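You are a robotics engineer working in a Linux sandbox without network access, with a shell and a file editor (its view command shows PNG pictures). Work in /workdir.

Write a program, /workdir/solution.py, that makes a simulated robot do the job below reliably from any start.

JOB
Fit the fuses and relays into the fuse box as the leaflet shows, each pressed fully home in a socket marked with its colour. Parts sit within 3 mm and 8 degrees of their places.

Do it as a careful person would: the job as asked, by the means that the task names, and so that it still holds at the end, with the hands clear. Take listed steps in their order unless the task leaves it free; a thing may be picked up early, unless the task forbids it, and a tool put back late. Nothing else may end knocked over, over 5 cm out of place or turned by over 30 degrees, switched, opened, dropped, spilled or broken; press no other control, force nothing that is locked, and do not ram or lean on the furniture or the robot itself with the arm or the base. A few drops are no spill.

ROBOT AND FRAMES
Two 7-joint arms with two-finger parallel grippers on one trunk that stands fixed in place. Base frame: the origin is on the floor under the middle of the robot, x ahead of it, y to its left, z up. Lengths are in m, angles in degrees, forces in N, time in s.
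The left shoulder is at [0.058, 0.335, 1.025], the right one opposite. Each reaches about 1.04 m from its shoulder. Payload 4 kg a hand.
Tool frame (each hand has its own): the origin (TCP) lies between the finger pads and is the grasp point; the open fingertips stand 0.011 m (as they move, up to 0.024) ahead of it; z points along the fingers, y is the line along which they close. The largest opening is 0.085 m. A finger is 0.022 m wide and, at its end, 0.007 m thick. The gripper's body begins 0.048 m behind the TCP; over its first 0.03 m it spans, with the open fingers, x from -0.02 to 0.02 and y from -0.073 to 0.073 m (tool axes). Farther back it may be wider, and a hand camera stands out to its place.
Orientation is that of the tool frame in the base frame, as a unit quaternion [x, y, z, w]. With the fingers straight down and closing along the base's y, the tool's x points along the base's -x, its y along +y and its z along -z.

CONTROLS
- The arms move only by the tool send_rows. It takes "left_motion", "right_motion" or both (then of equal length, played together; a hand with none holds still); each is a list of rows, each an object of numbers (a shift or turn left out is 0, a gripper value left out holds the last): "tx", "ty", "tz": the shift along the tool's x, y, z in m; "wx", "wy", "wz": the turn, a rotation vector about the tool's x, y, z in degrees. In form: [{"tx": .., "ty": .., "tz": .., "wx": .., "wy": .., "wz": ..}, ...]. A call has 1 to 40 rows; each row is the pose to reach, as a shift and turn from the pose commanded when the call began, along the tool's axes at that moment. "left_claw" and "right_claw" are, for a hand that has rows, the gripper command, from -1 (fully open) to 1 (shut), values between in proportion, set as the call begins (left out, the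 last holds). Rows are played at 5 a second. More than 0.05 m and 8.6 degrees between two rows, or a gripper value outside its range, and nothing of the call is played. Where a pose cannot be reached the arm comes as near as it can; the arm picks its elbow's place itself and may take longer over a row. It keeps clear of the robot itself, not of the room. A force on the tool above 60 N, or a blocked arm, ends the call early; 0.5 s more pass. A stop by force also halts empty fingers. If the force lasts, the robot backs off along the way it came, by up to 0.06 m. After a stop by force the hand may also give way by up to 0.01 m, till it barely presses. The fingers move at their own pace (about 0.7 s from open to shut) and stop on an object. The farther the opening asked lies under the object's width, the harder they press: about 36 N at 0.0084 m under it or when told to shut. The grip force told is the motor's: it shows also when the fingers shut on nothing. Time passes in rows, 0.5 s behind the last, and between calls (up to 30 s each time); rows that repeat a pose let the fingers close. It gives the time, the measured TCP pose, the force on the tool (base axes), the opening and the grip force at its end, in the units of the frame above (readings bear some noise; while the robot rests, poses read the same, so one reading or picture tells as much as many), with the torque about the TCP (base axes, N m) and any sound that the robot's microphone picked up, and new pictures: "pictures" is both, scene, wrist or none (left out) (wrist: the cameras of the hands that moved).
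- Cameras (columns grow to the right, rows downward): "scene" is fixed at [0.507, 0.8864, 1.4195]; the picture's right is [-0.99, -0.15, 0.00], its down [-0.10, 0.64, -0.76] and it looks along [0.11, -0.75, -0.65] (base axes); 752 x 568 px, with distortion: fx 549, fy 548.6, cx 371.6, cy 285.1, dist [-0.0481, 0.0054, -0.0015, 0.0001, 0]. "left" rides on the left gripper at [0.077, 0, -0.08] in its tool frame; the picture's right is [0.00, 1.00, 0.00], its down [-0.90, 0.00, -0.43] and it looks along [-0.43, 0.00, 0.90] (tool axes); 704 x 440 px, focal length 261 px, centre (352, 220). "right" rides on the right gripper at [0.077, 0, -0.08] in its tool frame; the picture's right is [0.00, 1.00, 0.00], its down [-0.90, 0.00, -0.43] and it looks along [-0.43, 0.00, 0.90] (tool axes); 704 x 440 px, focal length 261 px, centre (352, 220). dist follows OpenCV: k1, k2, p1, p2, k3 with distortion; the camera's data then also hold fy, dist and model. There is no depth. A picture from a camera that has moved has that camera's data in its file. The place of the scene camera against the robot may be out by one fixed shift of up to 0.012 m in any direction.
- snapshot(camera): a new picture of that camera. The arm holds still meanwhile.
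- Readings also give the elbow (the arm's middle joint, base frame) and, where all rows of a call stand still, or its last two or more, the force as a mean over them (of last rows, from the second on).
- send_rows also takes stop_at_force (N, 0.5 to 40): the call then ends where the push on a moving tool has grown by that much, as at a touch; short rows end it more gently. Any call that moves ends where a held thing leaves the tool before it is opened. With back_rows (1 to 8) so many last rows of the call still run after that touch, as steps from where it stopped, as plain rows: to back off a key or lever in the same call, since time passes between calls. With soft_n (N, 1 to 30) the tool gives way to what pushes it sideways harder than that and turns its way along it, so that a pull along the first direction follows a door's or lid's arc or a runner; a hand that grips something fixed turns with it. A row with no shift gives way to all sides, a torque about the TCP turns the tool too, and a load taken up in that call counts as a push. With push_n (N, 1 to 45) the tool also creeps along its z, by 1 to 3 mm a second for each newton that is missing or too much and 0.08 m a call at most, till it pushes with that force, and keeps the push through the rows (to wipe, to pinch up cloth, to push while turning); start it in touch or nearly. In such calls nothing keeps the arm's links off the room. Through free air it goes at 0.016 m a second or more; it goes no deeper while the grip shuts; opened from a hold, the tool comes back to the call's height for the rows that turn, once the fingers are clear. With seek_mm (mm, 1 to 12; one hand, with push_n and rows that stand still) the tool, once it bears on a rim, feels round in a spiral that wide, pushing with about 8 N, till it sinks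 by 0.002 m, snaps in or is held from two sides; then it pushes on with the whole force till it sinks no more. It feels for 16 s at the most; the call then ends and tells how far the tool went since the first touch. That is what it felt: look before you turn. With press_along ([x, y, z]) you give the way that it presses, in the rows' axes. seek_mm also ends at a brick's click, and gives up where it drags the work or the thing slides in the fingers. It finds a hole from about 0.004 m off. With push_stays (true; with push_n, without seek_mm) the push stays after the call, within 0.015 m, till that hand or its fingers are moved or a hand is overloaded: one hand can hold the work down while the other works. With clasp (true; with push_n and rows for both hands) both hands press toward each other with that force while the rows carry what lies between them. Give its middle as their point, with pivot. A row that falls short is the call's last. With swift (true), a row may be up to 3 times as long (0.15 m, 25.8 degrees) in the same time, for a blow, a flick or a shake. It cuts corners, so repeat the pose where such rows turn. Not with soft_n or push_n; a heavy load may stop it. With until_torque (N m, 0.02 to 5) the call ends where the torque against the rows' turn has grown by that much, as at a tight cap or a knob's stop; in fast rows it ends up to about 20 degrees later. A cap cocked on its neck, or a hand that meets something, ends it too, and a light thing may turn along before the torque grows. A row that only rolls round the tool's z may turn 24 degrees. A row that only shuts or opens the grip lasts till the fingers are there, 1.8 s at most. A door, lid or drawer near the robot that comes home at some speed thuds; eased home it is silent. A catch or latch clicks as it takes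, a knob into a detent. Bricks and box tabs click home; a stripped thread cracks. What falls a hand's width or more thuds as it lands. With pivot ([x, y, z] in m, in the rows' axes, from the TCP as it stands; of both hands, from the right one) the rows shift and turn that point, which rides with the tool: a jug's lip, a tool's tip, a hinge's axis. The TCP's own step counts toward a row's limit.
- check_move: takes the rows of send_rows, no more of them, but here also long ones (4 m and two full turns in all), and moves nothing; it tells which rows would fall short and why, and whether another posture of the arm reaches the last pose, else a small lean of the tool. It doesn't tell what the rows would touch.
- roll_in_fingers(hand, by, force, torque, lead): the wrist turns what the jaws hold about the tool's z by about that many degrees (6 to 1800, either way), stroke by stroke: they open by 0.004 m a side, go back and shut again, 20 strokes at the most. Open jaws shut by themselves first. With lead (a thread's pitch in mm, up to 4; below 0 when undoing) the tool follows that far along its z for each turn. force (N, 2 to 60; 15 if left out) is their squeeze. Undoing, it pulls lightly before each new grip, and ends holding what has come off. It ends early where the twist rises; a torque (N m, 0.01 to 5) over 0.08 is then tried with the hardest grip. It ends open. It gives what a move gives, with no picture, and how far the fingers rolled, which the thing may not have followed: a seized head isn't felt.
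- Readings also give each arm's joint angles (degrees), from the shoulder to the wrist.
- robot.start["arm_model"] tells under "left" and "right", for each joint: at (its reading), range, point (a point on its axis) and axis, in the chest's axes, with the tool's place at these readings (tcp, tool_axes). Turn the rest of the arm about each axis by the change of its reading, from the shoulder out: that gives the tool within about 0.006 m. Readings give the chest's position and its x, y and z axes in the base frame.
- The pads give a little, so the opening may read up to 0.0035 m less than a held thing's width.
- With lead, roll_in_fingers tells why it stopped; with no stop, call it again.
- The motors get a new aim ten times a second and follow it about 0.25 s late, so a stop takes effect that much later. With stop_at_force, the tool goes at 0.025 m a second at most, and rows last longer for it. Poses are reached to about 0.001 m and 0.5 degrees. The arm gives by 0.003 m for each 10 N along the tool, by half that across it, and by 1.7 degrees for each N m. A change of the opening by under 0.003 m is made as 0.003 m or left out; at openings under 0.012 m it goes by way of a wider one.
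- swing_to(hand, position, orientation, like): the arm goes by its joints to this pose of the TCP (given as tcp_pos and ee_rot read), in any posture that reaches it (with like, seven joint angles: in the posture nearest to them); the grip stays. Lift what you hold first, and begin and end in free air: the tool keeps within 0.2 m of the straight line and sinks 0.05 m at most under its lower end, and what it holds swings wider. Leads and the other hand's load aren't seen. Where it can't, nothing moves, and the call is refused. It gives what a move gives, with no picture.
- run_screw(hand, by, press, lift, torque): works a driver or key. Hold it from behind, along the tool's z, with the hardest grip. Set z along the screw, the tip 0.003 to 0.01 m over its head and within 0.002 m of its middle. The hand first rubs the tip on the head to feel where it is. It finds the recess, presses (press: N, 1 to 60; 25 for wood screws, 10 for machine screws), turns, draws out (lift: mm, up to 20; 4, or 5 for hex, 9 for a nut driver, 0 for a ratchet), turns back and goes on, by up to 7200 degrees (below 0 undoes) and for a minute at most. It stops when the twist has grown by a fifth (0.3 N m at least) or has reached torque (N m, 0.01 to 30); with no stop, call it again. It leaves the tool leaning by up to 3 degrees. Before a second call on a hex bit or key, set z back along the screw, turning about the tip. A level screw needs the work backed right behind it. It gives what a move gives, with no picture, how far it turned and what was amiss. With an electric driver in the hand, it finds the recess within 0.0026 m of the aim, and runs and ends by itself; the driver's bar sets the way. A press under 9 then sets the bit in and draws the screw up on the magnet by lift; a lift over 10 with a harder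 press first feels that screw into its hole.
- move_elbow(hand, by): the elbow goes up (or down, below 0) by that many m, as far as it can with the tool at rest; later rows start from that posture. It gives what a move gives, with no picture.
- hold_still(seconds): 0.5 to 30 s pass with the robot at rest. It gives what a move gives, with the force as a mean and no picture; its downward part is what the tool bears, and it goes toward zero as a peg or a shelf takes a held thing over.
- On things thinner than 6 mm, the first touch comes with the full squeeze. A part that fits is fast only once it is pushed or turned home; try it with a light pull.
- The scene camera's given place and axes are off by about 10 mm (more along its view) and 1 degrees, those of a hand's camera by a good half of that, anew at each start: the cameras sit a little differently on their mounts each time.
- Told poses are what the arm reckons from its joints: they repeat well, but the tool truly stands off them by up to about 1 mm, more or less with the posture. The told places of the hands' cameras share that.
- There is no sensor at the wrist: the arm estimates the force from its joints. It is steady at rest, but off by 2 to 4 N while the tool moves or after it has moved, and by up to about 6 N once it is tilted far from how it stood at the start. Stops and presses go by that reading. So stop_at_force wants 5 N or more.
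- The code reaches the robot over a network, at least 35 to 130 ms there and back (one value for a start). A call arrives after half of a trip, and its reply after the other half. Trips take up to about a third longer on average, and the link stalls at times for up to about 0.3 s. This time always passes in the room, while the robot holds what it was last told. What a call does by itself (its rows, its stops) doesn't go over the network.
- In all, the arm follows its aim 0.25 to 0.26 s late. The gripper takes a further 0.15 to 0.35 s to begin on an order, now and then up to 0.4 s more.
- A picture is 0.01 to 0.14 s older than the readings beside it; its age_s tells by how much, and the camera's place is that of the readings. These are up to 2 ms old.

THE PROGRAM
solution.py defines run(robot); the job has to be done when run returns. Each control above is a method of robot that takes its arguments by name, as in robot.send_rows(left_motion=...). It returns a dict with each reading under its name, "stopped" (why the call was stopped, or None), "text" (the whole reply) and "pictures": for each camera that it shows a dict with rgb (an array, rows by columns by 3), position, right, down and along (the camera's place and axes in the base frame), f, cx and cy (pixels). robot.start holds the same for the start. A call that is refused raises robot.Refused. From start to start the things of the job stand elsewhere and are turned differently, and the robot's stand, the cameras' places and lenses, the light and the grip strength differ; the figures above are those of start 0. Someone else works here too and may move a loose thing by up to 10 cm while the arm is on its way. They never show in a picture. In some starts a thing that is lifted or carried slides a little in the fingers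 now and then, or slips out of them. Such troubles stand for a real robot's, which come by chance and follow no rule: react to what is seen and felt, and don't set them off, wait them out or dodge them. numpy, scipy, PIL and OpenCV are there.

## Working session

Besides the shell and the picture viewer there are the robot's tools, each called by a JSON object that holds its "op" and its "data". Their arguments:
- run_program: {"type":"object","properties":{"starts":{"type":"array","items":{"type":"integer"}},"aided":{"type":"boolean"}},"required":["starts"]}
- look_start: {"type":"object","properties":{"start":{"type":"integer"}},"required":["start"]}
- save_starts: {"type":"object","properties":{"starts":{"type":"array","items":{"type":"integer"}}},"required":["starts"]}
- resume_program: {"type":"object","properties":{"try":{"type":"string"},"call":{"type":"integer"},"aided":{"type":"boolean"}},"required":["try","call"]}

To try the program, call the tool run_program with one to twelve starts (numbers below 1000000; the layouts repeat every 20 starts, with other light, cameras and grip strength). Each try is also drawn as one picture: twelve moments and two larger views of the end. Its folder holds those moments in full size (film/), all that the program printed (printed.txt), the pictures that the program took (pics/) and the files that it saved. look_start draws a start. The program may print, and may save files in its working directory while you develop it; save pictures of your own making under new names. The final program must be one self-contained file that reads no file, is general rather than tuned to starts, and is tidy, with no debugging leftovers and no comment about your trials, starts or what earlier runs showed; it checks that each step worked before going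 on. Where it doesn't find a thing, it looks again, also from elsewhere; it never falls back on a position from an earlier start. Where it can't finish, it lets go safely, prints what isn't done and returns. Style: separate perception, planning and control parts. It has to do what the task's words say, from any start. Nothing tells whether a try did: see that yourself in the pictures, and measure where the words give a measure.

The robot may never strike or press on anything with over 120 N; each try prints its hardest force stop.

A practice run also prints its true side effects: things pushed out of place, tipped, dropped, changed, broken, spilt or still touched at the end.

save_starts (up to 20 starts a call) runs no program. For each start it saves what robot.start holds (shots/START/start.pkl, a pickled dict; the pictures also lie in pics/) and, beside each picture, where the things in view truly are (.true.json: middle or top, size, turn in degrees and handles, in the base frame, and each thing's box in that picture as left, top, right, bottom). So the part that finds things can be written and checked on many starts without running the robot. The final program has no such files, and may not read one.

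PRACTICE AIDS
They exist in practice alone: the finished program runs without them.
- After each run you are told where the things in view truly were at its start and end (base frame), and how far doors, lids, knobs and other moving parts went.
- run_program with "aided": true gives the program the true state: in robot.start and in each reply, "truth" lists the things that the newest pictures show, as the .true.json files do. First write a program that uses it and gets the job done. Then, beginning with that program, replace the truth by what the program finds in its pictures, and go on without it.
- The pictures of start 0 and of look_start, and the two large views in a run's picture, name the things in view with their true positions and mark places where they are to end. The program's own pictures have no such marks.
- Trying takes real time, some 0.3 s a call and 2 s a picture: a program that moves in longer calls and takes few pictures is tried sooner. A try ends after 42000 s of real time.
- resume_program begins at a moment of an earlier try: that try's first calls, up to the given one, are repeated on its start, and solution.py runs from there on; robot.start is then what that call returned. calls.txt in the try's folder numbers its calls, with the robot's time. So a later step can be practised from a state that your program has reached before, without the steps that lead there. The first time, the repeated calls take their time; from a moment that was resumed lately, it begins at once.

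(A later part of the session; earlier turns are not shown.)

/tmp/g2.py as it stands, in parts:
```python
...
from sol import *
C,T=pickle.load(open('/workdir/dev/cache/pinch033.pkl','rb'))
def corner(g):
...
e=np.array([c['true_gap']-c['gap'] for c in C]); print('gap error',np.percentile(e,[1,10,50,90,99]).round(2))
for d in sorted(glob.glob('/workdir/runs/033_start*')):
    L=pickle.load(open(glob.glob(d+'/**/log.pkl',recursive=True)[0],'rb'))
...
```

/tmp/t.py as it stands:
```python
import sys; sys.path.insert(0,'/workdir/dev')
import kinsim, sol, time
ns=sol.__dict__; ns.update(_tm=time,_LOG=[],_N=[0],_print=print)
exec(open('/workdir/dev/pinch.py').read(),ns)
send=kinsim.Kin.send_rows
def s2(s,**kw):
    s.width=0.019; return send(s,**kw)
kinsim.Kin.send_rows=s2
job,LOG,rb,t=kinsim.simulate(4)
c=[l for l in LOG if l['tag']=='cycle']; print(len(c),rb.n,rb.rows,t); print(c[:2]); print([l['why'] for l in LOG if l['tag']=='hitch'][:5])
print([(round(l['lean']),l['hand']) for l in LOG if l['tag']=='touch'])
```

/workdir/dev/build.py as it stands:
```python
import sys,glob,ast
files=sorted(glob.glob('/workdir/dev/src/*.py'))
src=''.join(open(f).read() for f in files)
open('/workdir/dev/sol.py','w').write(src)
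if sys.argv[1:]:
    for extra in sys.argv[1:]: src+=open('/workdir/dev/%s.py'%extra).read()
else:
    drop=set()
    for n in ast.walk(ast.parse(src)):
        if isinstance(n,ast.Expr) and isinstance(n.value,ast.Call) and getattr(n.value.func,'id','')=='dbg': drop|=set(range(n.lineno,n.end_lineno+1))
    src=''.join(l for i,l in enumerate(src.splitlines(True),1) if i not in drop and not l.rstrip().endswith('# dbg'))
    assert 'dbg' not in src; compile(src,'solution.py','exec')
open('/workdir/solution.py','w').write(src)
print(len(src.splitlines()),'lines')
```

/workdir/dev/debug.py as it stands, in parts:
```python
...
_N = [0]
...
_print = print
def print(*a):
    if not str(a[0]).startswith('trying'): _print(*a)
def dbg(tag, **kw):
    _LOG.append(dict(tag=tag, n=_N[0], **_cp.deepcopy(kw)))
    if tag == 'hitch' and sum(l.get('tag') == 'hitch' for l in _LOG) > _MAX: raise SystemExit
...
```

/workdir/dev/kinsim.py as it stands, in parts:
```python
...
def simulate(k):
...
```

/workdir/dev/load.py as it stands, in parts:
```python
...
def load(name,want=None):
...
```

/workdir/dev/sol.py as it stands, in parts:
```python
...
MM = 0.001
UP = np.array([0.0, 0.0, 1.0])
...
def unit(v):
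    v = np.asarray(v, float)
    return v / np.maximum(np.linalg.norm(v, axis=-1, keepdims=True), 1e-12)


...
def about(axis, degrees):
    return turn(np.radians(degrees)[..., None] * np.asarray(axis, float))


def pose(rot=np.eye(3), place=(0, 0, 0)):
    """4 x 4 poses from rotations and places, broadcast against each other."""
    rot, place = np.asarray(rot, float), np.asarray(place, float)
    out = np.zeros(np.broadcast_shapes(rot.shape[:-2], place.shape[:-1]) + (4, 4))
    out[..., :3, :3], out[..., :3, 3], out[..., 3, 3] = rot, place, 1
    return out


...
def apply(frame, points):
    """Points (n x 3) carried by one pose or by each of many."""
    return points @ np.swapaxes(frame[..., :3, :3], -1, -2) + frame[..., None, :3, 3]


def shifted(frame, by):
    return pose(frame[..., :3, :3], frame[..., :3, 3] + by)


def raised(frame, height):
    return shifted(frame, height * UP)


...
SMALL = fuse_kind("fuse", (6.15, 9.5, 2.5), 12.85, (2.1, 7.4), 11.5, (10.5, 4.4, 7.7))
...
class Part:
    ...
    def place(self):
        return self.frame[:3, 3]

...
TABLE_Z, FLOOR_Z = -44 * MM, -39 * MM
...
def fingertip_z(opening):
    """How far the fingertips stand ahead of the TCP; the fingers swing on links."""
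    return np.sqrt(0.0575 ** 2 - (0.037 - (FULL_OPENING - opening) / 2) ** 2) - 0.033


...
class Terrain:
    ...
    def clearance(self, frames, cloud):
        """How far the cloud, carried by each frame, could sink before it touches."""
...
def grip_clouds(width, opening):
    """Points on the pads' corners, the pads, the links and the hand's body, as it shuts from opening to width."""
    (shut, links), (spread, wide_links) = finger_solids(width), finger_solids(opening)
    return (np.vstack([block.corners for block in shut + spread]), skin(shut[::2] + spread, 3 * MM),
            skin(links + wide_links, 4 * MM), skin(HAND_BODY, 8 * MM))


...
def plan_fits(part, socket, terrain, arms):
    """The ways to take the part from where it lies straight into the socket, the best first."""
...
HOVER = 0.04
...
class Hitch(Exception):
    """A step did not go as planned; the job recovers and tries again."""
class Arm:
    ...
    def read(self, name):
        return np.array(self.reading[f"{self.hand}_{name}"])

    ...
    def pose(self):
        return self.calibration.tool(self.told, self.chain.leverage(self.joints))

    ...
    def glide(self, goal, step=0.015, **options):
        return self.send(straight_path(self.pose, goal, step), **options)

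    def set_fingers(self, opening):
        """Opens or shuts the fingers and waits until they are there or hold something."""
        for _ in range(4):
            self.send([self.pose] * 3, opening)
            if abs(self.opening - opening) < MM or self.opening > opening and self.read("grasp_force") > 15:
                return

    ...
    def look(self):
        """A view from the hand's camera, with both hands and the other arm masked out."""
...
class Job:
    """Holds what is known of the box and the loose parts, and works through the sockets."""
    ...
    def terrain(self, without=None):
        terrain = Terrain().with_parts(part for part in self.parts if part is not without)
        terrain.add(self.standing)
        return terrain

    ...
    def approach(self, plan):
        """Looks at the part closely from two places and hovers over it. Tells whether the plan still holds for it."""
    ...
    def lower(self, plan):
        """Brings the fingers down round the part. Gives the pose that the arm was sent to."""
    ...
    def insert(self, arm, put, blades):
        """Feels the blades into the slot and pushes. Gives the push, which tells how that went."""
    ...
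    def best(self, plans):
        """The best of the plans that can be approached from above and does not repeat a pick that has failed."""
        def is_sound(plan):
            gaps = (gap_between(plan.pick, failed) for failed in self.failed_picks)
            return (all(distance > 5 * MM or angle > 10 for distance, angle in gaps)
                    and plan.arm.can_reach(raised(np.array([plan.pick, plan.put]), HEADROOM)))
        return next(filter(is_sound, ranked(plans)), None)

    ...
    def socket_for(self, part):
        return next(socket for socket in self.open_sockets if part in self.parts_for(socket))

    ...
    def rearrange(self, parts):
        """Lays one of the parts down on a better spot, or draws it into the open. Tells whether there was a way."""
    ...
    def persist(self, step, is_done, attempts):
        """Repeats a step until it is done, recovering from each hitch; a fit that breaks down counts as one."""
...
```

```bash
cd /workdir
cat > dev/pinch2.py <<'EOF'


# ---- experiment wrapper: many pinches on lying small fuses with random settings
_MAX = 200
_rng = np.random.default_rng(int(_tm.time() * 1e3) % 2 ** 31)
_events = []
def _draw(yaw):
    U = _rng.uniform
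    cond = _rng.choice(4, p=[0.13, 0.29, 0.29, 0.29])
    d = U(-0.5, 0.5) if cond < 2 else U(1.5, 5.5) * (-np.sign(yaw) if abs(yaw) > 0.7 else _rng.choice([-1, 1]))
    return dict(gap=U(1.2, 2.0), side=U(-0.8, 0.8), along=U(-0.7, 1.2), yaw=yaw + d, dyaw=d, roll=U(-0.3, 0.3), shut=15.0, pre=[27, 21][cond % 2], cond=int(cond))
def _batch(self, plan):
    self.failed_picks.append(plan.pick)
    if not self.approach(plan):
        self.failed_picks.pop(); return
    arm, part = plan.arm, plan.part
    self.unsure_of.append(part.place)
    home = self.lower(plan)
    self.failed_picks.pop()
    before = arm.pose[2, 3]
    cmd = raised(home, -3 * MM)
    arm.send([raised(home, -1.5 * MM), cmd, cmd], origin=home)
    floor = arm.pose[2, 3]
    dbg('touch', gap=(before - floor) * 1e3, planned=(home[2, 3] - floor) * 1e3, force=arm.force, lean=lean(home), hand=arm.hand, grip=plan.grip, place=part.place)
    ahead, yaw = unit(home[:3, 2] * [1, 1, 0]), 0.0
    for k in range(20):
        f = _draw(yaw); yaw = f['yaw']
        spin = pose(place=part.place) @ pose(about(UP, f['yaw']) @ about(ahead, f['roll'])) @ pose(place=-part.place)
        goal = shifted(spin @ home, f['side'] * MM * home[:3, 1] + f['along'] * MM * ahead + (floor + f['gap'] * MM - home[2, 3]) * UP)
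        arm.send([cmd] * 3 * (k > 0) + [raised(goal, 2 * MM), goal], 27 * MM, origin=cmd); cmd = goal
        if arm.pose[2, 3] - floor < 1.1 * MM:
            arm.send([raised(cmd, 0.7 * MM)], origin=cmd); cmd = raised(cmd, 0.7 * MM)
        a, stopped = arm.pose, None
        if f['pre'] == 21: stopped = arm.send([cmd] * 2, 21 * MM, origin=cmd)
        w0 = arm.opening
        stage = 1 if stopped else 2
        stopped = stopped or arm.send([cmd] * 2, f['shut'] * MM, origin=cmd)
        if not stopped and arm.read('grasp_force') < 10: stopped = arm.send([cmd] * 2, origin=cmd)
        w, g = arm.opening * 1e3, float(arm.read('grasp_force'))
        rise = arm.pose[2, 3] - a[2, 3]
        bad = bool(stopped) or not 18.4 < w < 20.7 or rise > 2 * MM
        dbg('cycle', k=k, true_gap=(a[2, 3] - floor) * 1e3, w0=w0 * 1e3, w=w, g=g, rise=rise * 1e3, stopped=stopped, stage=stage, bad=bad,
            lean=lean(home), hand=arm.hand, colour=part.colour, **f)
        if bad:
            _events.append('%s%s%.1f' % ('ABCD'[f['cond']], '!' if rise > 2 * MM else '', (a[2, 3] - floor) * 1e3))
            arm.set_fingers(plan.opening); arm.glide(raised(arm.pose, HOVER)); arm.look()
            if rise > 2 * MM: _N[0] += 10000
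            self.parts.remove(part)
            raise Hitch('event')
    arm.send([cmd] * 3 + [raised(cmd, 0.02), raised(cmd, 0.04)], plan.opening, origin=cmd)
    part.frame = pose(about(UP, yaw) @ part.frame[:3, :3], part.place)
    self.unsure_of.pop()
def _step(self):
    smalls = [p for p in self.parts if p.kind is SMALL]
    def good(plan):
        x, _, z = apply(plan.grip, np.array([[-11e-3, 0, fingertip_z(0.019)]]))[0] / MM
        return x > -2 and z < 3.1 and plan.part.frame[2, 2] ** 2 > 0.995 and plan.part.place[2] > FLOOR_Z
    for part in sorted(smalls, key=lambda p: np.linalg.norm(p.place - self._last)):
        plan = self.best(filter(good, plan_fits(part, self.socket_for(part), self.terrain(part), self.arms)))
        if plan:
            self._last = part.place
            return _batch(self, plan)
    if not self.rearrange([smalls[_rng.integers(len(smalls))]]): _N[0] += 50
def _work(self):
    self._last = np.zeros(3)
    self.persist(self.get_bearings, lambda: self.box_known, 3)
    self.search = lambda: None
    self.persist(lambda: _step(self), lambda: _N[0] > 3300, 120)
    _print('cycles', sum(l.get('tag') == 'cycle' for l in _LOG), 'events', *_events)
Job.work, Job.finish = _work, lambda self: None
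EOF
export OMP_NUM_THREADS=1 OPENBLAS_NUM_THREADS=1; python3 dev/build.py debug pinch2 && sed -i 's/pinch.py/pinch2.py/' /tmp/t.py && timeout 550 python3 /tmp/t.py 2>&1 | tail -12 | cut -c1-900
```

```text
2521 lines
cycles 0 events
2400 7148 22238 61.33558130264282
[{'tag': 'cycle', 'n': 12, 'k': 0, 'true_gap': np.float64(1.9118462538992853), 'w0': 21.0, 'w': 19.0, 'g': 36.0, 'rise': np.float64(0.0), 'stopped': None, 'stage': 2, 'bad': np.False_, 'lean': np.float64(59.999999999999616), 'hand': 'left', 'colour': 'green', 'gap': 1.9120635895145899, 'side': 0.575845081753422, 'along': -0.207099709220336, 'yaw': np.float64(-2.9150297708424033), 'dyaw': np.float64(-2.9150297708424033), 'roll': 0.27123666651620365, 'shut': 15.0, 'pre': 21, 'cond': 3}, {'tag': 'cycle', 'n': 15, 'k': 1, 'true_gap': np.float64(1.501440289018774), 'w0': 21.0, 'w': 19.0, 'g': 36.0, 'rise': np.float64(0.0), 'stopped': None, 'stage': 2, 'bad': np.False_, 'lean': np.float64(59.999999999999616), 'hand': 'left', 'colour': 'green', 'gap': 1.5015232280682616, 'side': 0.7707409271132932, 'along': -0.45319844559080297, 'yaw': np.float64(-3.1061807801434886), 'dyaw': -0.191151009301085
[]
[(60, 'left'), (60, 'left'), (60, 'left'), (60, 'left'), (60, 'left'), (60, 'left'), (60, 'left'), (60, 'left'), (60, 'left'), (60, 'left'), (60, 'left'), (60, 'left'), (60, 'left'), (60, 'left'), (60, 'left'), (60, 'left'), (60, 'left'), (60, 'left'), (60, 'left'), (60, 'left'), (60, 'left'), (60, 'left'), (60, 'left'), (60, 'left'), (60, 'left'), (60, 'left'), (60, 'left'), (60, 'left'), (60, 'left'), (60, 'left'), (60, 'left'), (60, 'left'), (60, 'left'), (60, 'left'), (60, 'left'), (60, 'left'), (60, 'left'), (60, 'left'), (60, 'left'), (60, 'left'), (60, 'left'), (60, 'left'), (60, 'left'), (60, 'left'), (60, 'left'),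 (60, 'left'), (60, 'left'), (60, 'left'), (60, 'left'), (60, 'left'), (60, 'left'), (60, 'left'), (60, 'left'), (60, 'left'), (60, 'left'), (60, 'left'), (60, 'left'), (60, 'left'), (60, 'left'), (60, 'left'), (60, 'left'), (60, 'left'), (60, 'left'), (60, 'left'), (60
```

{"op": "run_program", "data": {"starts": [0,1,2,4,8,9,11,13,14,15], "aided": true}}

```text
start 0: the simulator could not run this start; take another

start 1: the program ran to its end; ended at 5167 s after 3324 calls; force stops 0; side effects: none; picture: runs/034_start1/film.png
truly, at the start (base frame, m): ten amp fuse middle [0.643, 0.338, 0.748], turned -1.0 degrees; fifteen amp fuse middle [0.703, 0.265, 0.748], turned -45.0 degrees; five amp fuse middle [0.778, 0.343, 0.748], turned 11.0 degrees; twenty amp fuse middle [0.702, 0.215, 0.748], turned -170.0 degrees; thirty amp fuse middle [0.571, 0.126, 0.748], turned -65.0 degrees; fifteen amp fuse middle [0.685, 0.31, 0.748], turned -177.0 degrees; ten amp fuse middle [0.584, 0.337, 0.748], turned 13.0 degrees; thirty amp fuse middle [0.57, 0.085, 0.748], turned 142.0 degrees; five amp fuse middle [0.691, 0.146, 0.748], turned 71.0 degrees; twenty amp fuse middle [0.625, 0.191, 0.748], turned 106.0 degrees; large forty amp fuse middle [0.526, -0.067, 0.755], turned 0.0 degrees; large sixty amp fuse middle [0.638, -0.42, 0.749], turned 145.0 degrees; large fifty amp fuse middle [0.793, -0.2, 0.749], turned 34.0 degrees; large forty amp fuse middle [0.653, -0.36, 0.749], turned -37.0 degrees; horn relay middle [0.556, -0.244, 0.759], turned -3.0 degrees; fan relay middle [0.722, -0.327, 0.759], turned -111.0 degrees
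truly, at the end (base frame, m): ten amp fuse middle [0.648, 0.332, 0.748], turned 10.0 degrees; fifteen amp fuse middle [0.703, 0.265, 0.748], turned -45.0 degrees; five amp fuse middle [0.779, 0.343, 0.748], turned 11.0 degrees; twenty amp fuse middle [0.702, 0.215, 0.748], turned -170.0 degrees; thirty amp fuse middle [0.585, 0.09, 0.755], turned 32.0 degrees; fifteen amp fuse middle [0.685, 0.31, 0.748], turned -177.0 degrees; ten amp fuse middle [0.588, 0.338, 0.748], turned 82.0 degrees; thirty amp fuse middle [0.57, 0.085, 0.748], turned 142.0 degrees; five amp fuse middle [0.691, 0.146, 0.748], turned 71.0 degrees; twenty amp fuse middle [0.625, 0.191, 0.748], turned 106.0 degrees; large forty amp fuse middle [0.522, -0.067, 0.751], turned 0.0 degrees; large sixty amp fuse middle [0.638, -0.42, 0.749], turned 145.0 degrees; large fifty amp fuse middle [0.793, -0.2, 0.749], turned 34.0 degrees; large forty amp fuse middle [0.653, -0.36, 0.749], turned -37.0 degrees; horn relay middle [0.556, -0.244, 0.759], turned -3.0 degrees; fan relay middle [0.722, -0.327, 0.759], turned -111.0 degrees
cycles 987 events D1.9 A1.6
calls 3324 cpu 411 wall 7694 hitches 2

start 2: the program ran to its end; ended at 5087 s after 3319 calls; force stops 0; side effects: none; picture: runs/034_start2/film.png
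truly, at the start (base frame, m): ten amp fuse middle [0.64, 0.371, 0.748], turned 165.0 degrees; fifteen amp fuse middle [0.518, 0.103, 0.743], turned -165.0 degrees; five amp fuse middle [0.694, 0.261, 0.748], turned -135.0 degrees; twenty amp fuse middle [0.513, 0.061, 0.743], turned -170.0 degrees; thirty amp fuse middle [0.642, 0.283, 0.748], turned -144.0 degrees; fifteen amp fuse middle [0.797, 0.364, 0.748], turned -114.0 degrees; ten amp fuse middle [0.683, 0.303, 0.748], turned 169.0 degrees; thirty amp fuse middle [0.809, 0.091, 0.748], turned 103.0 degrees; five amp fuse middle [0.73, 0.419, 0.748], turned 27.0 degrees; twenty amp fuse middle [0.656, 0.196, 0.748], turned 171.0 degrees; large forty amp fuse middle [0.776, -0.251, 0.749], turned 21.0 degrees; large sixty amp fuse middle [0.806, -0.053, 0.749], turned -5.0 degrees; large fifty amp fuse middle [0.558, -0.303, 0.749], turned 107.0 degrees; large forty amp fuse middle [0.728, -0.148, 0.749], turned -86.0 degrees; horn relay middle [0.632, -0.374, 0.759], turned 42.0 degrees; fan relay middle [0.742, -0.298, 0.759], turned 153.0 degrees
truly, at the end (base frame, m): ten amp fuse middle [0.64, 0.371, 0.748], turned 165.0 degrees; fifteen amp fuse middle [0.57, 0.039, 0.748], turned 129.0 degrees; five amp fuse middle [0.694, 0.261, 0.748], turned -135.0 degrees; twenty amp fuse middle [0.513, 0.061, 0.743], turned -170.0 degrees; thirty amp fuse middle [0.642, 0.283, 0.748], turned -144.0 degrees; fifteen amp fuse middle [0.797, 0.364, 0.748], turned -114.0 degrees; ten amp fuse middle [0.683, 0.303, 0.748], turned 169.0 degrees; thirty amp fuse middle [0.809, 0.091, 0.748], turned 103.0 degrees; five amp fuse middle [0.73, 0.419, 0.748], turned 27.0 degrees; twenty amp fuse middle [0.656, 0.195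, 0.748], turned 171.0 degrees; large forty amp fuse middle [0.776, -0.251, 0.749], turned 21.0 degrees; large sixty amp fuse middle [0.806, -0.053, 0.749], turned -5.0 degrees; large fifty amp fuse middle [0.558, -0.303, 0.749], turned 107.0 degrees; large forty amp fuse middle [0.728, -0.148, 0.749], turned -86.0 degrees; horn relay middle [0.632, -0.374, 0.759], turned 42.0 degrees; fan relay middle [0.742, -0.298, 0.759], turned 153.0 degrees
cycles 976 events D1.3 C1.8 C1.9 C2.2
calls 3319 cpu 445 wall 7604 hitches 4

start 4: the program ran to its end; ended at 5186 s after 3354 calls; force stops 0; side effects: none; picture: runs/034_start4/film.png
truly, at the start (base frame, m): ten amp fuse middle [0.775, 0.292, 0.748], turned 159.0 degrees; fifteen amp fuse middle [0.557, 0.323, 0.748], turned 163.0 degrees; five amp fuse middle [0.557, 0.019, 0.748], turned 135.0 degrees; twenty amp fuse middle [0.793, 0.329, 0.748], turned 72.0 degrees; thirty amp fuse middle [0.785, 0.203, 0.748], turned -139.0 degrees; fifteen amp fuse middle [0.553, 0.062, 0.748], turned 67.0 degrees; ten amp fuse middle [0.707, 0.372, 0.748], turned 113.0 degrees; thirty amp fuse middle [0.758, 0.259, 0.748], turned 6.0 degrees; five amp fuse middle [0.686, 0.166, 0.748], turned -142.0 degrees; twenty amp fuse middle [0.545, 0.25, 0.748], turned 150.0 degrees; large forty amp fuse middle [0.698, -0.189, 0.749], turned -84.0 degrees; large sixty amp fuse middle [0.798, -0.252, 0.749], turned 134.0 degrees; large fifty amp fuse middle [0.641, -0.405, 0.749], turned 166.0 degrees; large forty amp fuse middle [0.573, -0.319, 0.749], turned 6.0 degrees; horn relay middle [0.793, -0.328, 0.759], turned -135.0 degrees; fan relay middle [0.748, -0.208, 0.759], turned -26.0 degrees
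truly, at the end (base frame, m): ten amp fuse middle [0.776, 0.292, 0.748], turned 159.0 degrees; fifteen amp fuse middle [0.557, 0.323, 0.748], turned 163.0 degrees; five amp fuse middle [0.557, 0.019, 0.748], turned 135.0 degrees; twenty amp fuse middle [0.831, 0.37, 0.748], turned -100.0 degrees; thirty amp fuse middle [0.785, 0.203, 0.748], turned -139.0 degrees; fifteen amp fuse middle [0.553, 0.062, 0.748], turned 67.0 degrees; ten amp fuse middle [0.79, 0.321, 0.748], turned -101.0 degrees; thirty amp fuse middle [0.781, 0.26, 0.748], turned 9.0 degrees; five amp fuse middle [0.686, 0.166, 0.748], turned -142.0 degrees; twenty amp fuse middle [0.545, 0.25, 0.748], turned 150.0 degrees; large forty amp fuse middle [0.698, -0.189, 0.749], turned -84.0 degrees; large sixty amp fuse middle [0.798, -0.252, 0.749], turned 134.0 degrees; large fifty amp fuse middle [0.641, -0.405, 0.749], turned 166.0 degrees; large forty amp fuse middle [0.573, -0.319, 0.749], turned 6.0 degrees; horn relay middle [0.793, -0.328, 0.759], turned -135.0 degrees; fan relay middle [0.748, -0.208, 0.759], turned -26.0 degrees
cycles 990 events B2.3 A2.3
calls 3354 cpu 436 wall 7701 hitches 2

start 8: the simulator could not run this start; take another

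start 9: the simulator could not run this start; take another

start 11: the program ran to its end; ended at 5250 s after 3356 calls; force stops 1, the hardest at 128 N; side effects: none; picture: runs/034_start11/film.png
truly, at the start (base frame, m): ten amp fuse middle [0.609, 0.182, 0.748], turned 5.0 degrees; fifteen amp fuse middle [0.623, 0.415, 0.748], turned 148.0 degrees; five amp fuse middle [0.821, 0.458, 0.748], turned 33.0 degrees; twenty amp fuse middle [0.656, 0.519, 0.748], turned -73.0 degrees; thirty amp fuse middle [0.709, 0.583, 0.743], turned 133.0 degrees; fifteen amp fuse middle [0.607, 0.271, 0.748], turned 126.0 degrees; ten amp fuse middle [0.569, 0.212, 0.743], turned 69.0 degrees; thirty amp fuse middle [0.744, 0.303, 0.748], turned 152.0 degrees; five amp fuse middle [0.758, 0.555, 0.743], turned 98.0 degrees; twenty amp fuse middle [0.691, 0.363, 0.748], turned -52.0 degrees; large forty amp fuse middle [0.691, -0.055, 0.749], turned 97.0 degrees; large sixty amp fuse middle [0.815, -0.18, 0.749], turned 174.0 degrees; large fifty amp fuse middle [0.701, -0.254, 0.749], turned 154.0 degrees; large forty amp fuse middle [0.618, -0.039, 0.749], turned 174.0 degrees; horn relay middle [0.565, -0.014, 0.754], turned -107.0 degrees; fan relay middle [0.6, -0.169, 0.759], turned 108.0 degrees
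truly, at the end (base frame, m): ten amp fuse middle [0.632, 0.19, 0.748], turned 90.0 degrees; fifteen amp fuse middle [0.903, 0.327, 0.748], turned 173.0 degrees; five amp fuse middle [0.625, 0.328, 0.748], turned -98.0 degrees; twenty amp fuse middle [0.657, 0.519, 0.748], turned -71.0 degrees; thirty amp fuse middle [0.638, 0.509, 0.748], turned -42.0 degrees; fifteen amp fuse middle [0.607, 0.271, 0.748], turned 126.0 degrees; ten amp fuse middle [0.569, 0.212, 0.743], turned 69.0 degrees; thirty amp fuse middle [0.744, 0.303, 0.748], turned 152.0 degrees; five amp fuse middle [1.098, 0.296, 0.746], turned 48.0 degrees; twenty amp fuse middle [0.691, 0.363, 0.748], turned -52.0 degrees; large forty amp fuse middle [0.691, -0.055, 0.749], turned 97.0 degrees; large sixty amp fuse middle [0.815, -0.18, 0.749], turned 174.0 degrees; large fifty amp fuse middle [0.701, -0.254, 0.749], turned 153.0 degrees; large forty amp fuse middle [0.618, -0.039, 0.749], turned 174.0 degrees; horn relay middle [0.565, -0.014, 0.754], turned -107.0 degrees; fan relay middle [0.6, -0.169, 0.759], turned 107.0 degrees
cycles 957 events C2.0 B2.1 C1.3 C2.3 C2.0
calls 3356 cpu 485 wall 7711 hitches 5

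start 13: the simulator could not run this start; take another

start 14: the program ran to its end; ended at 5179 s after 3346 calls; force stops 0; side effects: none; picture: runs/034_start14/film.png
truly, at the start (base frame, m): ten amp fuse middle [0.76, 0.133, 0.748], turned 2.0 degrees; fifteen amp fuse middle [0.688, 0.159, 0.748], turned 155.0 degrees; five amp fuse middle [0.563, 0.057, 0.748], turned 32.0 degrees; twenty amp fuse middle [0.766, 0.198, 0.748], turned -163.0 degrees; thirty amp fuse middle [0.513, 0.014, 0.743], turned 68.0 degrees; fifteen amp fuse middle [0.779, 0.326, 0.748], turned 24.0 degrees; ten amp fuse middle [0.739, 0.422, 0.743], turned 19.0 degrees; thirty amp fuse middle [0.707, 0.213, 0.748], turned 4.0 degrees; five amp fuse middle [0.549, 0.374, 0.748], turned -21.0 degrees; twenty amp fuse middle [0.592, 0.374, 0.748], turned -174.0 degrees; large forty amp fuse middle [0.759, -0.308, 0.749], turned 162.0 degrees; large sixty amp fuse middle [0.68, -0.432, 0.749], turned 176.0 degrees; large fifty amp fuse middle [0.748, -0.205, 0.749], turned -139.0 degrees; large forty amp fuse middle [0.549, -0.051, 0.749], turned 86.0 degrees; horn relay middle [0.562, -0.261, 0.759], turned 91.0 degrees; fan relay middle [0.645, -0.303, 0.759], turned 107.0 degrees
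truly, at the end (base frame, m): fifteen amp fuse middle [0.689, 0.159, 0.748], turned 155.0 degrees; five amp fuse middle [0.565, 0.058, 0.748], turned 123.0 degrees; thirty amp fuse middle [0.513, 0.014, 0.743], turned 68.0 degrees; fifteen amp fuse middle [0.782, 0.329, 0.748], turned 127.0 degrees; ten amp fuse middle [0.739, 0.422, 0.743], turned 19.0 degrees; five amp fuse middle [0.549, 0.374, 0.748], turned -21.0 degrees; twenty amp fuse middle [0.592, 0.374, 0.748], turned -174.0 degrees; large forty amp fuse middle [0.759, -0.308, 0.749], turned 162.0 degrees; large sixty amp fuse middle [0.68, -0.432, 0.749], turned 180.0 degrees; large fifty amp fuse middle [0.748, -0.205, 0.749], turned -139.0 degrees; large forty amp fuse middle [0.549, -0.051, 0.749], turned 86.0 degrees; horn relay middle [0.562, -0.261, 0.759], turned 89.0 degrees; fan relay middle [0.645, -0.303, 0.759], turned 106.0 degrees; fog relay middle [0.561, -0.134, 0.759], turned -49.0 degrees; pump relay middle [0.552, -0.404, 0.759], turned 175.0 degrees; fuse box middle [0.69, -0.03, 0.771], turned -90.0 degrees
cycles 1000 events
calls 3346 cpu 394 wall 7683 hitches 0

start 15: the program ran to its end; ended at 5178 s after 3337 calls; force stops 0; side effects: none; picture: runs/034_start15/film.png
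truly, at the start (base frame, m): ten amp fuse middle [0.58, 0.552, 0.743], turned 101.0 degrees; fifteen amp fuse middle [0.773, 0.457, 0.748], turned -48.0 degrees; five amp fuse middle [0.569, 0.346, 0.748], turned -19.0 degrees; twenty amp fuse middle [0.571, 0.485, 0.748], turned -170.0 degrees; thirty amp fuse middle [0.576, 0.287, 0.748], turned -80.0 degrees; fifteen amp fuse middle [0.545, 0.513, 0.748], turned 173.0 degrees; ten amp fuse middle [0.629, 0.328, 0.748], turned -98.0 degrees; thirty amp fuse middle [0.703, 0.488, 0.748], turned -160.0 degrees; five amp fuse middle [0.55, 0.47, 0.748], turned -176.0 degrees; twenty amp fuse middle [0.787, 0.428, 0.748], turned -55.0 degrees; large forty amp fuse middle [0.641, -0.274, 0.749], turned 107.0 degrees; large sixty amp fuse middle [0.556, -0.155, 0.749], turned -125.0 degrees; large fifty amp fuse middle [0.79, -0.118, 0.749], turned -67.0 degrees; large forty amp fuse middle [0.511, -0.048, 0.744], turned -174.0 degrees; horn relay middle [0.736, -0.082, 0.759], turned 38.0 degrees; fan relay middle [0.74, -0.172, 0.759], turned 76.0 degrees
truly, at the end (base frame, m): ten amp fuse middle [0.58, 0.552, 0.743], turned 101.0 degrees; fifteen amp fuse middle [0.856, 0.504, 0.748], turned -89.0 degrees; five amp fuse middle [0.585, 0.295, 0.748], turned -98.0 degrees; twenty amp fuse middle [0.571, 0.485, 0.748], turned -170.0 degrees; thirty amp fuse middle [0.564, 0.236, 0.748], turned -127.0 degrees; fifteen amp fuse middle [0.545, 0.513, 0.748], turned 173.0 degrees; five amp fuse middle [0.55, 0.47, 0.748], turned -176.0 degrees; large forty amp fuse middle [0.641, -0.274, 0.749], turned 107.0 degrees; large sixty amp fuse middle [0.556, -0.155, 0.749], turned -125.0 degrees; large fifty amp fuse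 middle [0.79, -0.118, 0.749], turned -67.0 degrees; large forty amp fuse middle [0.511, -0.048, 0.744], turned -174.0 degrees; horn relay middle [0.736, -0.082, 0.759], turned 38.0 degrees; fan relay middle [0.74, -0.172, 0.759], turned 75.0 degrees; fog relay middle [0.549, 0.164, 0.759], turned 101.0 degrees; pump relay middle [0.793, -0.33, 0.754], turned -80.0 degrees; fuse box middle [0.69, 0.12, 0.771], turned -90.0 degrees
cycles 950 events D2.3 B1.5 C1.5
calls 3337 cpu 476 wall 7658 hitches 4
```

```bash
cd /workdir && export OMP_NUM_THREADS=1 OPENBLAS_NUM_THREADS=1 && python3 dev/build.py && python3 dev/pst.py 034 | cut -c1-230; sed -e 's/pinch033/pinch034/; s/033_start/034_start/; s/for k in(.yaw.,.side.,.along.,.roll.)/for k in("side","along","roll")/' /tmp/g2.py > /tmp/g3.py; python3 /tmp/g3.py
```

```text
2387 linesTraceback (most recent call last):
  File "/workdir/dev/pst.py", line 5, in <module>
    f=glob.glob(d+'/**/log.pkl',recursive=True)[0]
      ~~~~~~~~~~~~~~~~~~~~~~~~~~~~~~~~~~~~~~~~~^^^
IndexError: list index out of range
Traceback (most recent call last):
  File "/tmp/g3.py", line 4, in <module>
    C,T=pickle.load(open('/workdir/dev/cache/pinch034.pkl','rb'))
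                    ~~~~^^^^^^^^^^^^^^^^^^^^^^^^^^^^^^^^^^^^^^^^
FileNotFoundError: [Errno 2] No such file or directory: '/workdir/dev/cache/pinch034.pkl'
```

```bash
cd /workdir && export OMP_NUM_THREADS=1 OPENBLAS_NUM_THREADS=1 && ls -la --time-style=full-iso runs/034_start*/ | grep -E "log.pkl|runs/" ; sed -i "s#^    f=glob.glob(d+'/\*\*/log.pkl',recursive=True)\[0\]#    f=glob.glob(d+'/**/log.pkl',recursive=True)\n    if not f: continue\n    f=f[0]#" dev/pst.py && echo "rate('cond',lambda c:c.get('cond',0))" >> dev/pst.py && python3 dev/pst.py 034 | cut -c1-230; sed -i "s#for d in sorted(glob.glob('/workdir/runs/034_start\*')):#for d in [d for d in sorted(glob.glob('/workdir/runs/034_start*')) if glob.glob(d+'/**/log.pkl',recursive=True)]:#" /tmp/g3.py; python3 /tmp/g3.py
```

```text
runs/034_start0/:
runs/034_start1/:
-rw-r--r--   1 agent agent 15450498 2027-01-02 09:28:52.179882405 +0000 log.pkl
runs/034_start11/:
-rw-r--r--   1 agent agent 15691430 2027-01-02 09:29:09.079883118 +0000 log.pkl
runs/034_start13/:
runs/034_start14/:
-rw-r--r--   1 agent agent 15547978 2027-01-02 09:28:00.439880223 +0000 log.pkl
runs/034_start15/:
-rw-r--r--   1 agent agent 15425753 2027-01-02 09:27:54.651879979 +0000 log.pkl
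runs/034_start2/:
-rw-r--r--   1 agent agent 15442294 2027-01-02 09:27:00.799877707 +0000 log.pkl
runs/034_start4/:
-rw-r--r--   1 agent agent 15530120 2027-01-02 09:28:39.175881857 +0000 log.pkl
runs/034_start8/:
runs/034_start9/:
5860 cycles
1 401 k 14 l lean 60 gap 1.9 side 0.7 along -0.2 yaw 1.4 roll -0.1 pre 21 shut 15.0 w0 21.2 w 18.4 g 16 rise 0.1 st 2 green 
1 849 k 11 l lean 60 gap 1.6 side 0.5 along 0.1 yaw 2.5 roll -0.2 pre 27 shut 15.0 w0 27.2 w 15.1 g 0 rise -0.1 st 2 green 
11 1170 k 14 l lean 60 gap 2.0 side 0.2 along -0.6 yaw 2.2 roll -0.2 pre 27 shut 15.0 w0 27.3 w 15.2 g 0 rise -0.5 st 2 tan 
11 1550 k 8 l lean 60 gap 2.1 side -0.7 along -0.3 yaw -0.9 roll -0.1 pre 21 shut 15.0 w0 21.1 w 15.2 g 0 rise -0.1 st 2 tan 
11 1646 k 17 l lean 60 gap 1.3 side -0.1 along 0.9 yaw 0.3 roll 0.2 pre 27 shut 15.0 w0 27.3 w 19.2 g 0 rise 0.4 st 2 green stopped in row 1 (left hand): the force on the tool passed i
11 2564 k 18 l lean 60 gap 2.3 side -0.2 along -0.2 yaw -0.6 roll -0.2 pre 27 shut 15.0 w0 27.3 w 11.5 g 0 rise 0.2 st 2 tan stopped in row 2 (left hand): the held thing left the tool; 
11 3207 k 15 l lean 60 gap 2.0 side -0.0 along -0.5 yaw 1.1 roll 0.2 pre 27 shut 15.0 w0 27.3 w 15.2 g 0 rise -1.1 st 2 blue 
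15 123 k 6 l lean 54 gap 2.3 side 0.1 along -0.4 yaw 0.9 roll -0.2 pre 21 shut 15.0 w0 21.3 w 15.2 g 0 rise -0.1 st 2 green 
15 2829 k 6 l lean 60 gap 1.5 side 0.4 along 0.4 yaw 0.3 roll 0.2 pre 21 shut 15.0 w0 20.7 w 13.1 g 0 rise 0.0 st 2 blue stopped in row 2 (left hand): the held thing left the tool; 
15 3029 k 15 l lean 60 gap 1.5 side -0.2 along 0.1 yaw -1.2 roll -0.2 pre 27 shut 15.0 w0 27.2 w 15.2 g 0 rise 0.0 st 2 blue 
2 224 k 14 l lean 60 gap 1.3 side 0.6 along -0.4 yaw 3.9 roll -0.0 pre 21 shut 15.0 w0 21.1 w 15.3 g 0 rise 0.2 st 2 blue 
2 458 k 3 l lean 60 gap 1.8 side 0.1 along 0.9 yaw 0.6 roll -0.1 pre 27 shut 15.0 w0 27.2 w 15.3 g 0 rise -0.0 st 2 blue 
2 522 k 13 l lean 54 gap 1.9 side 0.7 along 0.6 yaw 0.6 roll 0.0 pre 27 shut 15.0 w0 27.2 w 15.3 g 0 rise -0.1 st 2 blue 
2 2762 k 2 l lean 60 gap 2.2 side 0.6 along 1.0 yaw 0.1 roll 0.1 pre 27 shut 15.0 w0 27.2 w 15.3 g 0 rise 0.0 st 2 blue 
4 1629 k 13 l lean 54 gap 2.3 side -0.2 along -0.5 yaw 1.1 roll -0.2 pre 21 shut 15.0 w0 21.2 w 18.4 g 18 rise 0.1 st 2 yellow 
4 1961 k 15 l lean 60 gap 2.3 side -0.2 along 0.6 yaw -2.3 roll -0.1 pre 27 shut 15.0 w0 27.2 w 15.2 g 0 rise -0.3 st 2 yellow 
shut 15.0: 16/5860
pre 21: 6/3383 | 27: 10/2477
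both (15.0, 21): 6/3383 | (15.0, 27): 10/2477
gap 0.0: 0/3 | 0.5: 0/20 | 1.0: 0/448 | 1.5: 5/2076 | 2.0: 7/2266 | 2.5: 4/929 | 3.0: 0/113 | 3.5: 0/5
lean 54: 3/995 | 60: 13/4845 | 61: 0/20
k 0: 0/299 | 1: 0/299 | 2: 1/299 | 3: 1/298 | 4: 0/297 | 5: 0/297 | 6: 2/297 | 7: 0/295 | 8: 1/295 | 9: 0/294 | 10: 0/294 | 11: 1/294 | 12: 0/293 | 13: 2/293 | 14: 3/291 | 15: 3/288 | 16: 0/285 | 17: 1/285 | 18: 1/284 | 19: 0/283
|side| 0: 9/2890 | 1: 7/2970
|yaw| 0: 3/923 | 1: 5/785 | 2: 4/787 | 3: 0/654 | 4: 2/649 | 5: 1/556 | 6: 0/466 | 7: 1/375 | 8: 0/278 | 9: 0/202 | 10: 0/121 | 11: 0/51 | 12: 0/11 | 13: 0/2
along -2: 2/626 | -1: 6/1553 | 0: 3/1525 | 1: 5/1578 | 2: 0/578
hand left: 16/5820 | right: 0/40
touch gap [-0.2   0.1   0.15  0.4   0.7   1.3   1.7 ]
15.0 g [16.8 17.3 18.2 22.6] w [19.1 19.1 19.2 19.5 19.6]
cond 0: 2/765 | 1: 3/1726 | 2: 8/1712 | 3: 3/1657
1 849 (-0.3, 2.9, 30.0) k11 gap 1.6 pre 27 dyaw 0.3 dside -0.2 along 0.1 roll -0.2 prev g 18 w 19.3
11 1170 (-0.3, 2.9, 30.0) k14 gap 2.0 pre 27 dyaw 4.7 dside 0.8 along -0.6 roll -0.2 prev g 18 w 19.2
11 1550 (-0.3, 2.9, 30.0) k8 gap 2.1 pre 21 dyaw -0.2 dside -0.7 along -0.3 roll -0.1 prev g 18 w 19.2
11 1646 (-0.3, 2.9, 30.0) k17 gap 1.3 pre 27 dyaw -3.4 dside -0.4 along 0.9 roll 0.2 prev g 19 w 19.2
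11 2564 (-0.3, 2.9, 30.0) k18 gap 2.3 pre 27 dyaw -3.3 dside -1.0 along -0.2 roll -0.2 prev g 18 w 19.2
11 3207 (-0.3, 2.9, 30.0) k15 gap 2.0 pre 27 dyaw 2.5 dside -0.5 along -0.5 roll 0.2 prev g 19 w 19.2
15 123 (-1.8, 3.0, 36.0) k6 gap 2.3 pre 21 dyaw -3.4 dside 0.5 along -0.4 roll -0.2 prev g 17 w 19.2
15 2829 (-0.3, 2.9, 30.0) k6 gap 1.5 pre 21 dyaw -0.2 dside 1.2 along 0.4 roll 0.2 prev g 19 w 19.9
15 3029 (-0.3, 2.9, 30.0) k15 gap 1.5 pre 27 dyaw -3.5 dside -0.8 along 0.1 roll -0.2 prev g 18 w 19.2
2 224 (-0.3, 2.9, 30.0) k14 gap 1.3 pre 21 dyaw 5.0 dside 0.6 along -0.4 roll -0.0 prev g 23 w 19.6
2 458 (-0.3, 2.9, 30.0) k3 gap 1.8 pre 27 dyaw -3.2 dside -0.7 along 0.9 roll -0.1 prev g 23 w 19.2
2 522 (-1.3, 2.3, 36.0) k13 gap 1.9 pre 27 dyaw 3.3 dside 0.8 along 0.6 roll 0.0 prev g 23 w 19.2
2 2762 (-0.3, 2.9, 30.0) k2 gap 2.2 pre 27 dyaw -4.5 dside 0.8 along 1.0 roll 0.1 prev g 23 w 19.2
4 1961 (-0.3, 2.9, 30.0) k15 gap 2.3 pre 27 dyaw -0.1 dside -0.8 along 0.6 roll -0.1 prev g 19 w 19.2
gap error [-0.66 -0.29  0.24  0.77  1.16]
_start1 849 gap 1.6 rise -0.1 gone [[15.0, -3.0, 7.0]] None
start11 1170 gap 2.0 rise -0.5 gone [[29.0, 11.0, 0.0]] None
start11 1550 gap 2.1 rise -0.1 gone [[262.0, -119.0, -2.0]] None
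start11 1646 gap 1.3 rise 0.4 gone [[16.0, 16.0, 0.0]] None
start11 2564 gap 2.3 rise 0.2 gone [[7.0, -1.0, 0.0]] None
start11 3207 gap 2.0 rise -1.1 gone [[195.0, 228.0, 0.0]] None
start15 123 gap 2.3 rise -0.1 gone [[23.0, -7.0, 0.0]] None
start15 2829 gap 1.5 rise 0.0 gone [[11.0, -2.0, 0.0]] None
start15 3029 gap 1.5 rise 0.0 gone [[56.0, -3.0, 0.0]] None
_start2 224 gap 1.3 rise 0.2 gone [[5.0, -2.0, 0.0]] None
_start2 458 gap 1.8 rise -0.0 gone [[14.0, -19.0, 0.0]] None
_start2 522 gap 1.9 rise -0.1 gone [[11.0, 2.0, 0.0]] None
_start2 2762 gap 2.2 rise 0.0 gone [[2.0, -7.0, 0.0]] None
_start4 1961 gap 2.3 rise -0.3 gone [[27.0, -18.0, 0.0]] None
{'name': 'ten amp fuse', 'centre': [0.776, 0.292, 0.748], 'size': [0.005, 0.019, 0.019], 'yaw': 159.0, 'tilt': 90, 'foot_top_z': [0.745, 0.75]}
```

```bash
cd /workdir && export OMP_NUM_THREADS=1 OPENBLAS_NUM_THREADS=1
cp -r dev/src dev/src_025; cat > /tmp/c.py <<'EOF'
import sys; sys.path.insert(0,'/workdir/dev')
import kinsim, sol, collections
from sol import *
out=[]; low=Job.lower
def lower(s,plan):
    g=low(s,plan)
    if plan.width and plan.part.kind is SMALL:
        pads=grip_clouds(plan.width,plan.opening)[1]
        under=apply(plan.part.frame,plan.part.kind.body.corners)[:,2].min()
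        out.append((round(float(lean(g))/10)*10,abs(plan.width-0.019)>2e-4,round((apply(g,pads)[:,2].min()-under)*1e3,1),round(s.terrain(plan.part).clearance(g[None],pads)[0]*1e3,1),round(plan.spare_depth*1e3,1)))
    return g
Job.lower=lower
for k in map(int,sys.argv[1:]): kinsim.simulate(k)
import pickle; pickle.dump(out,open('/tmp/c%s.pkl'%sys.argv[1],'wb'))
EOF
(timeout 550 python3 /tmp/c.py 0 1 2 3 4 & timeout 550 python3 /tmp/c.py 5 6 7 8 9; wait); python3 -c "
import pickle,collections
o=pickle.load(open('/tmp/c0.pkl','rb'))+pickle.load(open('/tmp/c5.pkl','rb')); print(len(o))
for k,v in sorted(collections.Counter((a,bool(b),float(c),float(d)) for a,b,c,d,e in o).items()): print(k,v,end=' ; ')
"
```

```text
180
(0, False, 0.2, 0.2) 1 ; (0, False, 0.6, 0.6) 1 ; (0, False, 1.4, 1.4) 39 ; (0, False, 2.7, 0.1) 2 ; (0, False, 3.1, -0.5) 1 ; (0, False, 3.1, 3.1) 1 ; (0, True, -0.5, -0.5) 1 ; (0, True, 0.6, 0.6) 10 ; (10, False, 0.0, 0.0) 1 ; (10, False, 1.4, 1.4) 3 ; (10, False, 2.4, -0.1) 2 ; (10, True, -0.2, -0.2) 3 ; (20, False, 1.1, 1.1) 1 ; (20, False, 1.4, 1.4) 7 ; (20, True, -0.4, -0.4) 2 ; (30, False, 1.1, 1.1) 1 ; (30, False, 1.2, 1.2) 1 ; (40, False, 1.1, 1.1) 1 ; (40, False, 1.2, 1.2) 1 ; (40, False, 1.4, 1.4) 1 ; (50, False, 0.9, 0.9) 5 ; (50, False, 1.0, 1.0) 1 ; (50, False, 1.1, 1.1) 2 ; (60, False, 1.0, 1.0) 91 ; (60, True, -0.6, -0.6) 1 ; 
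```

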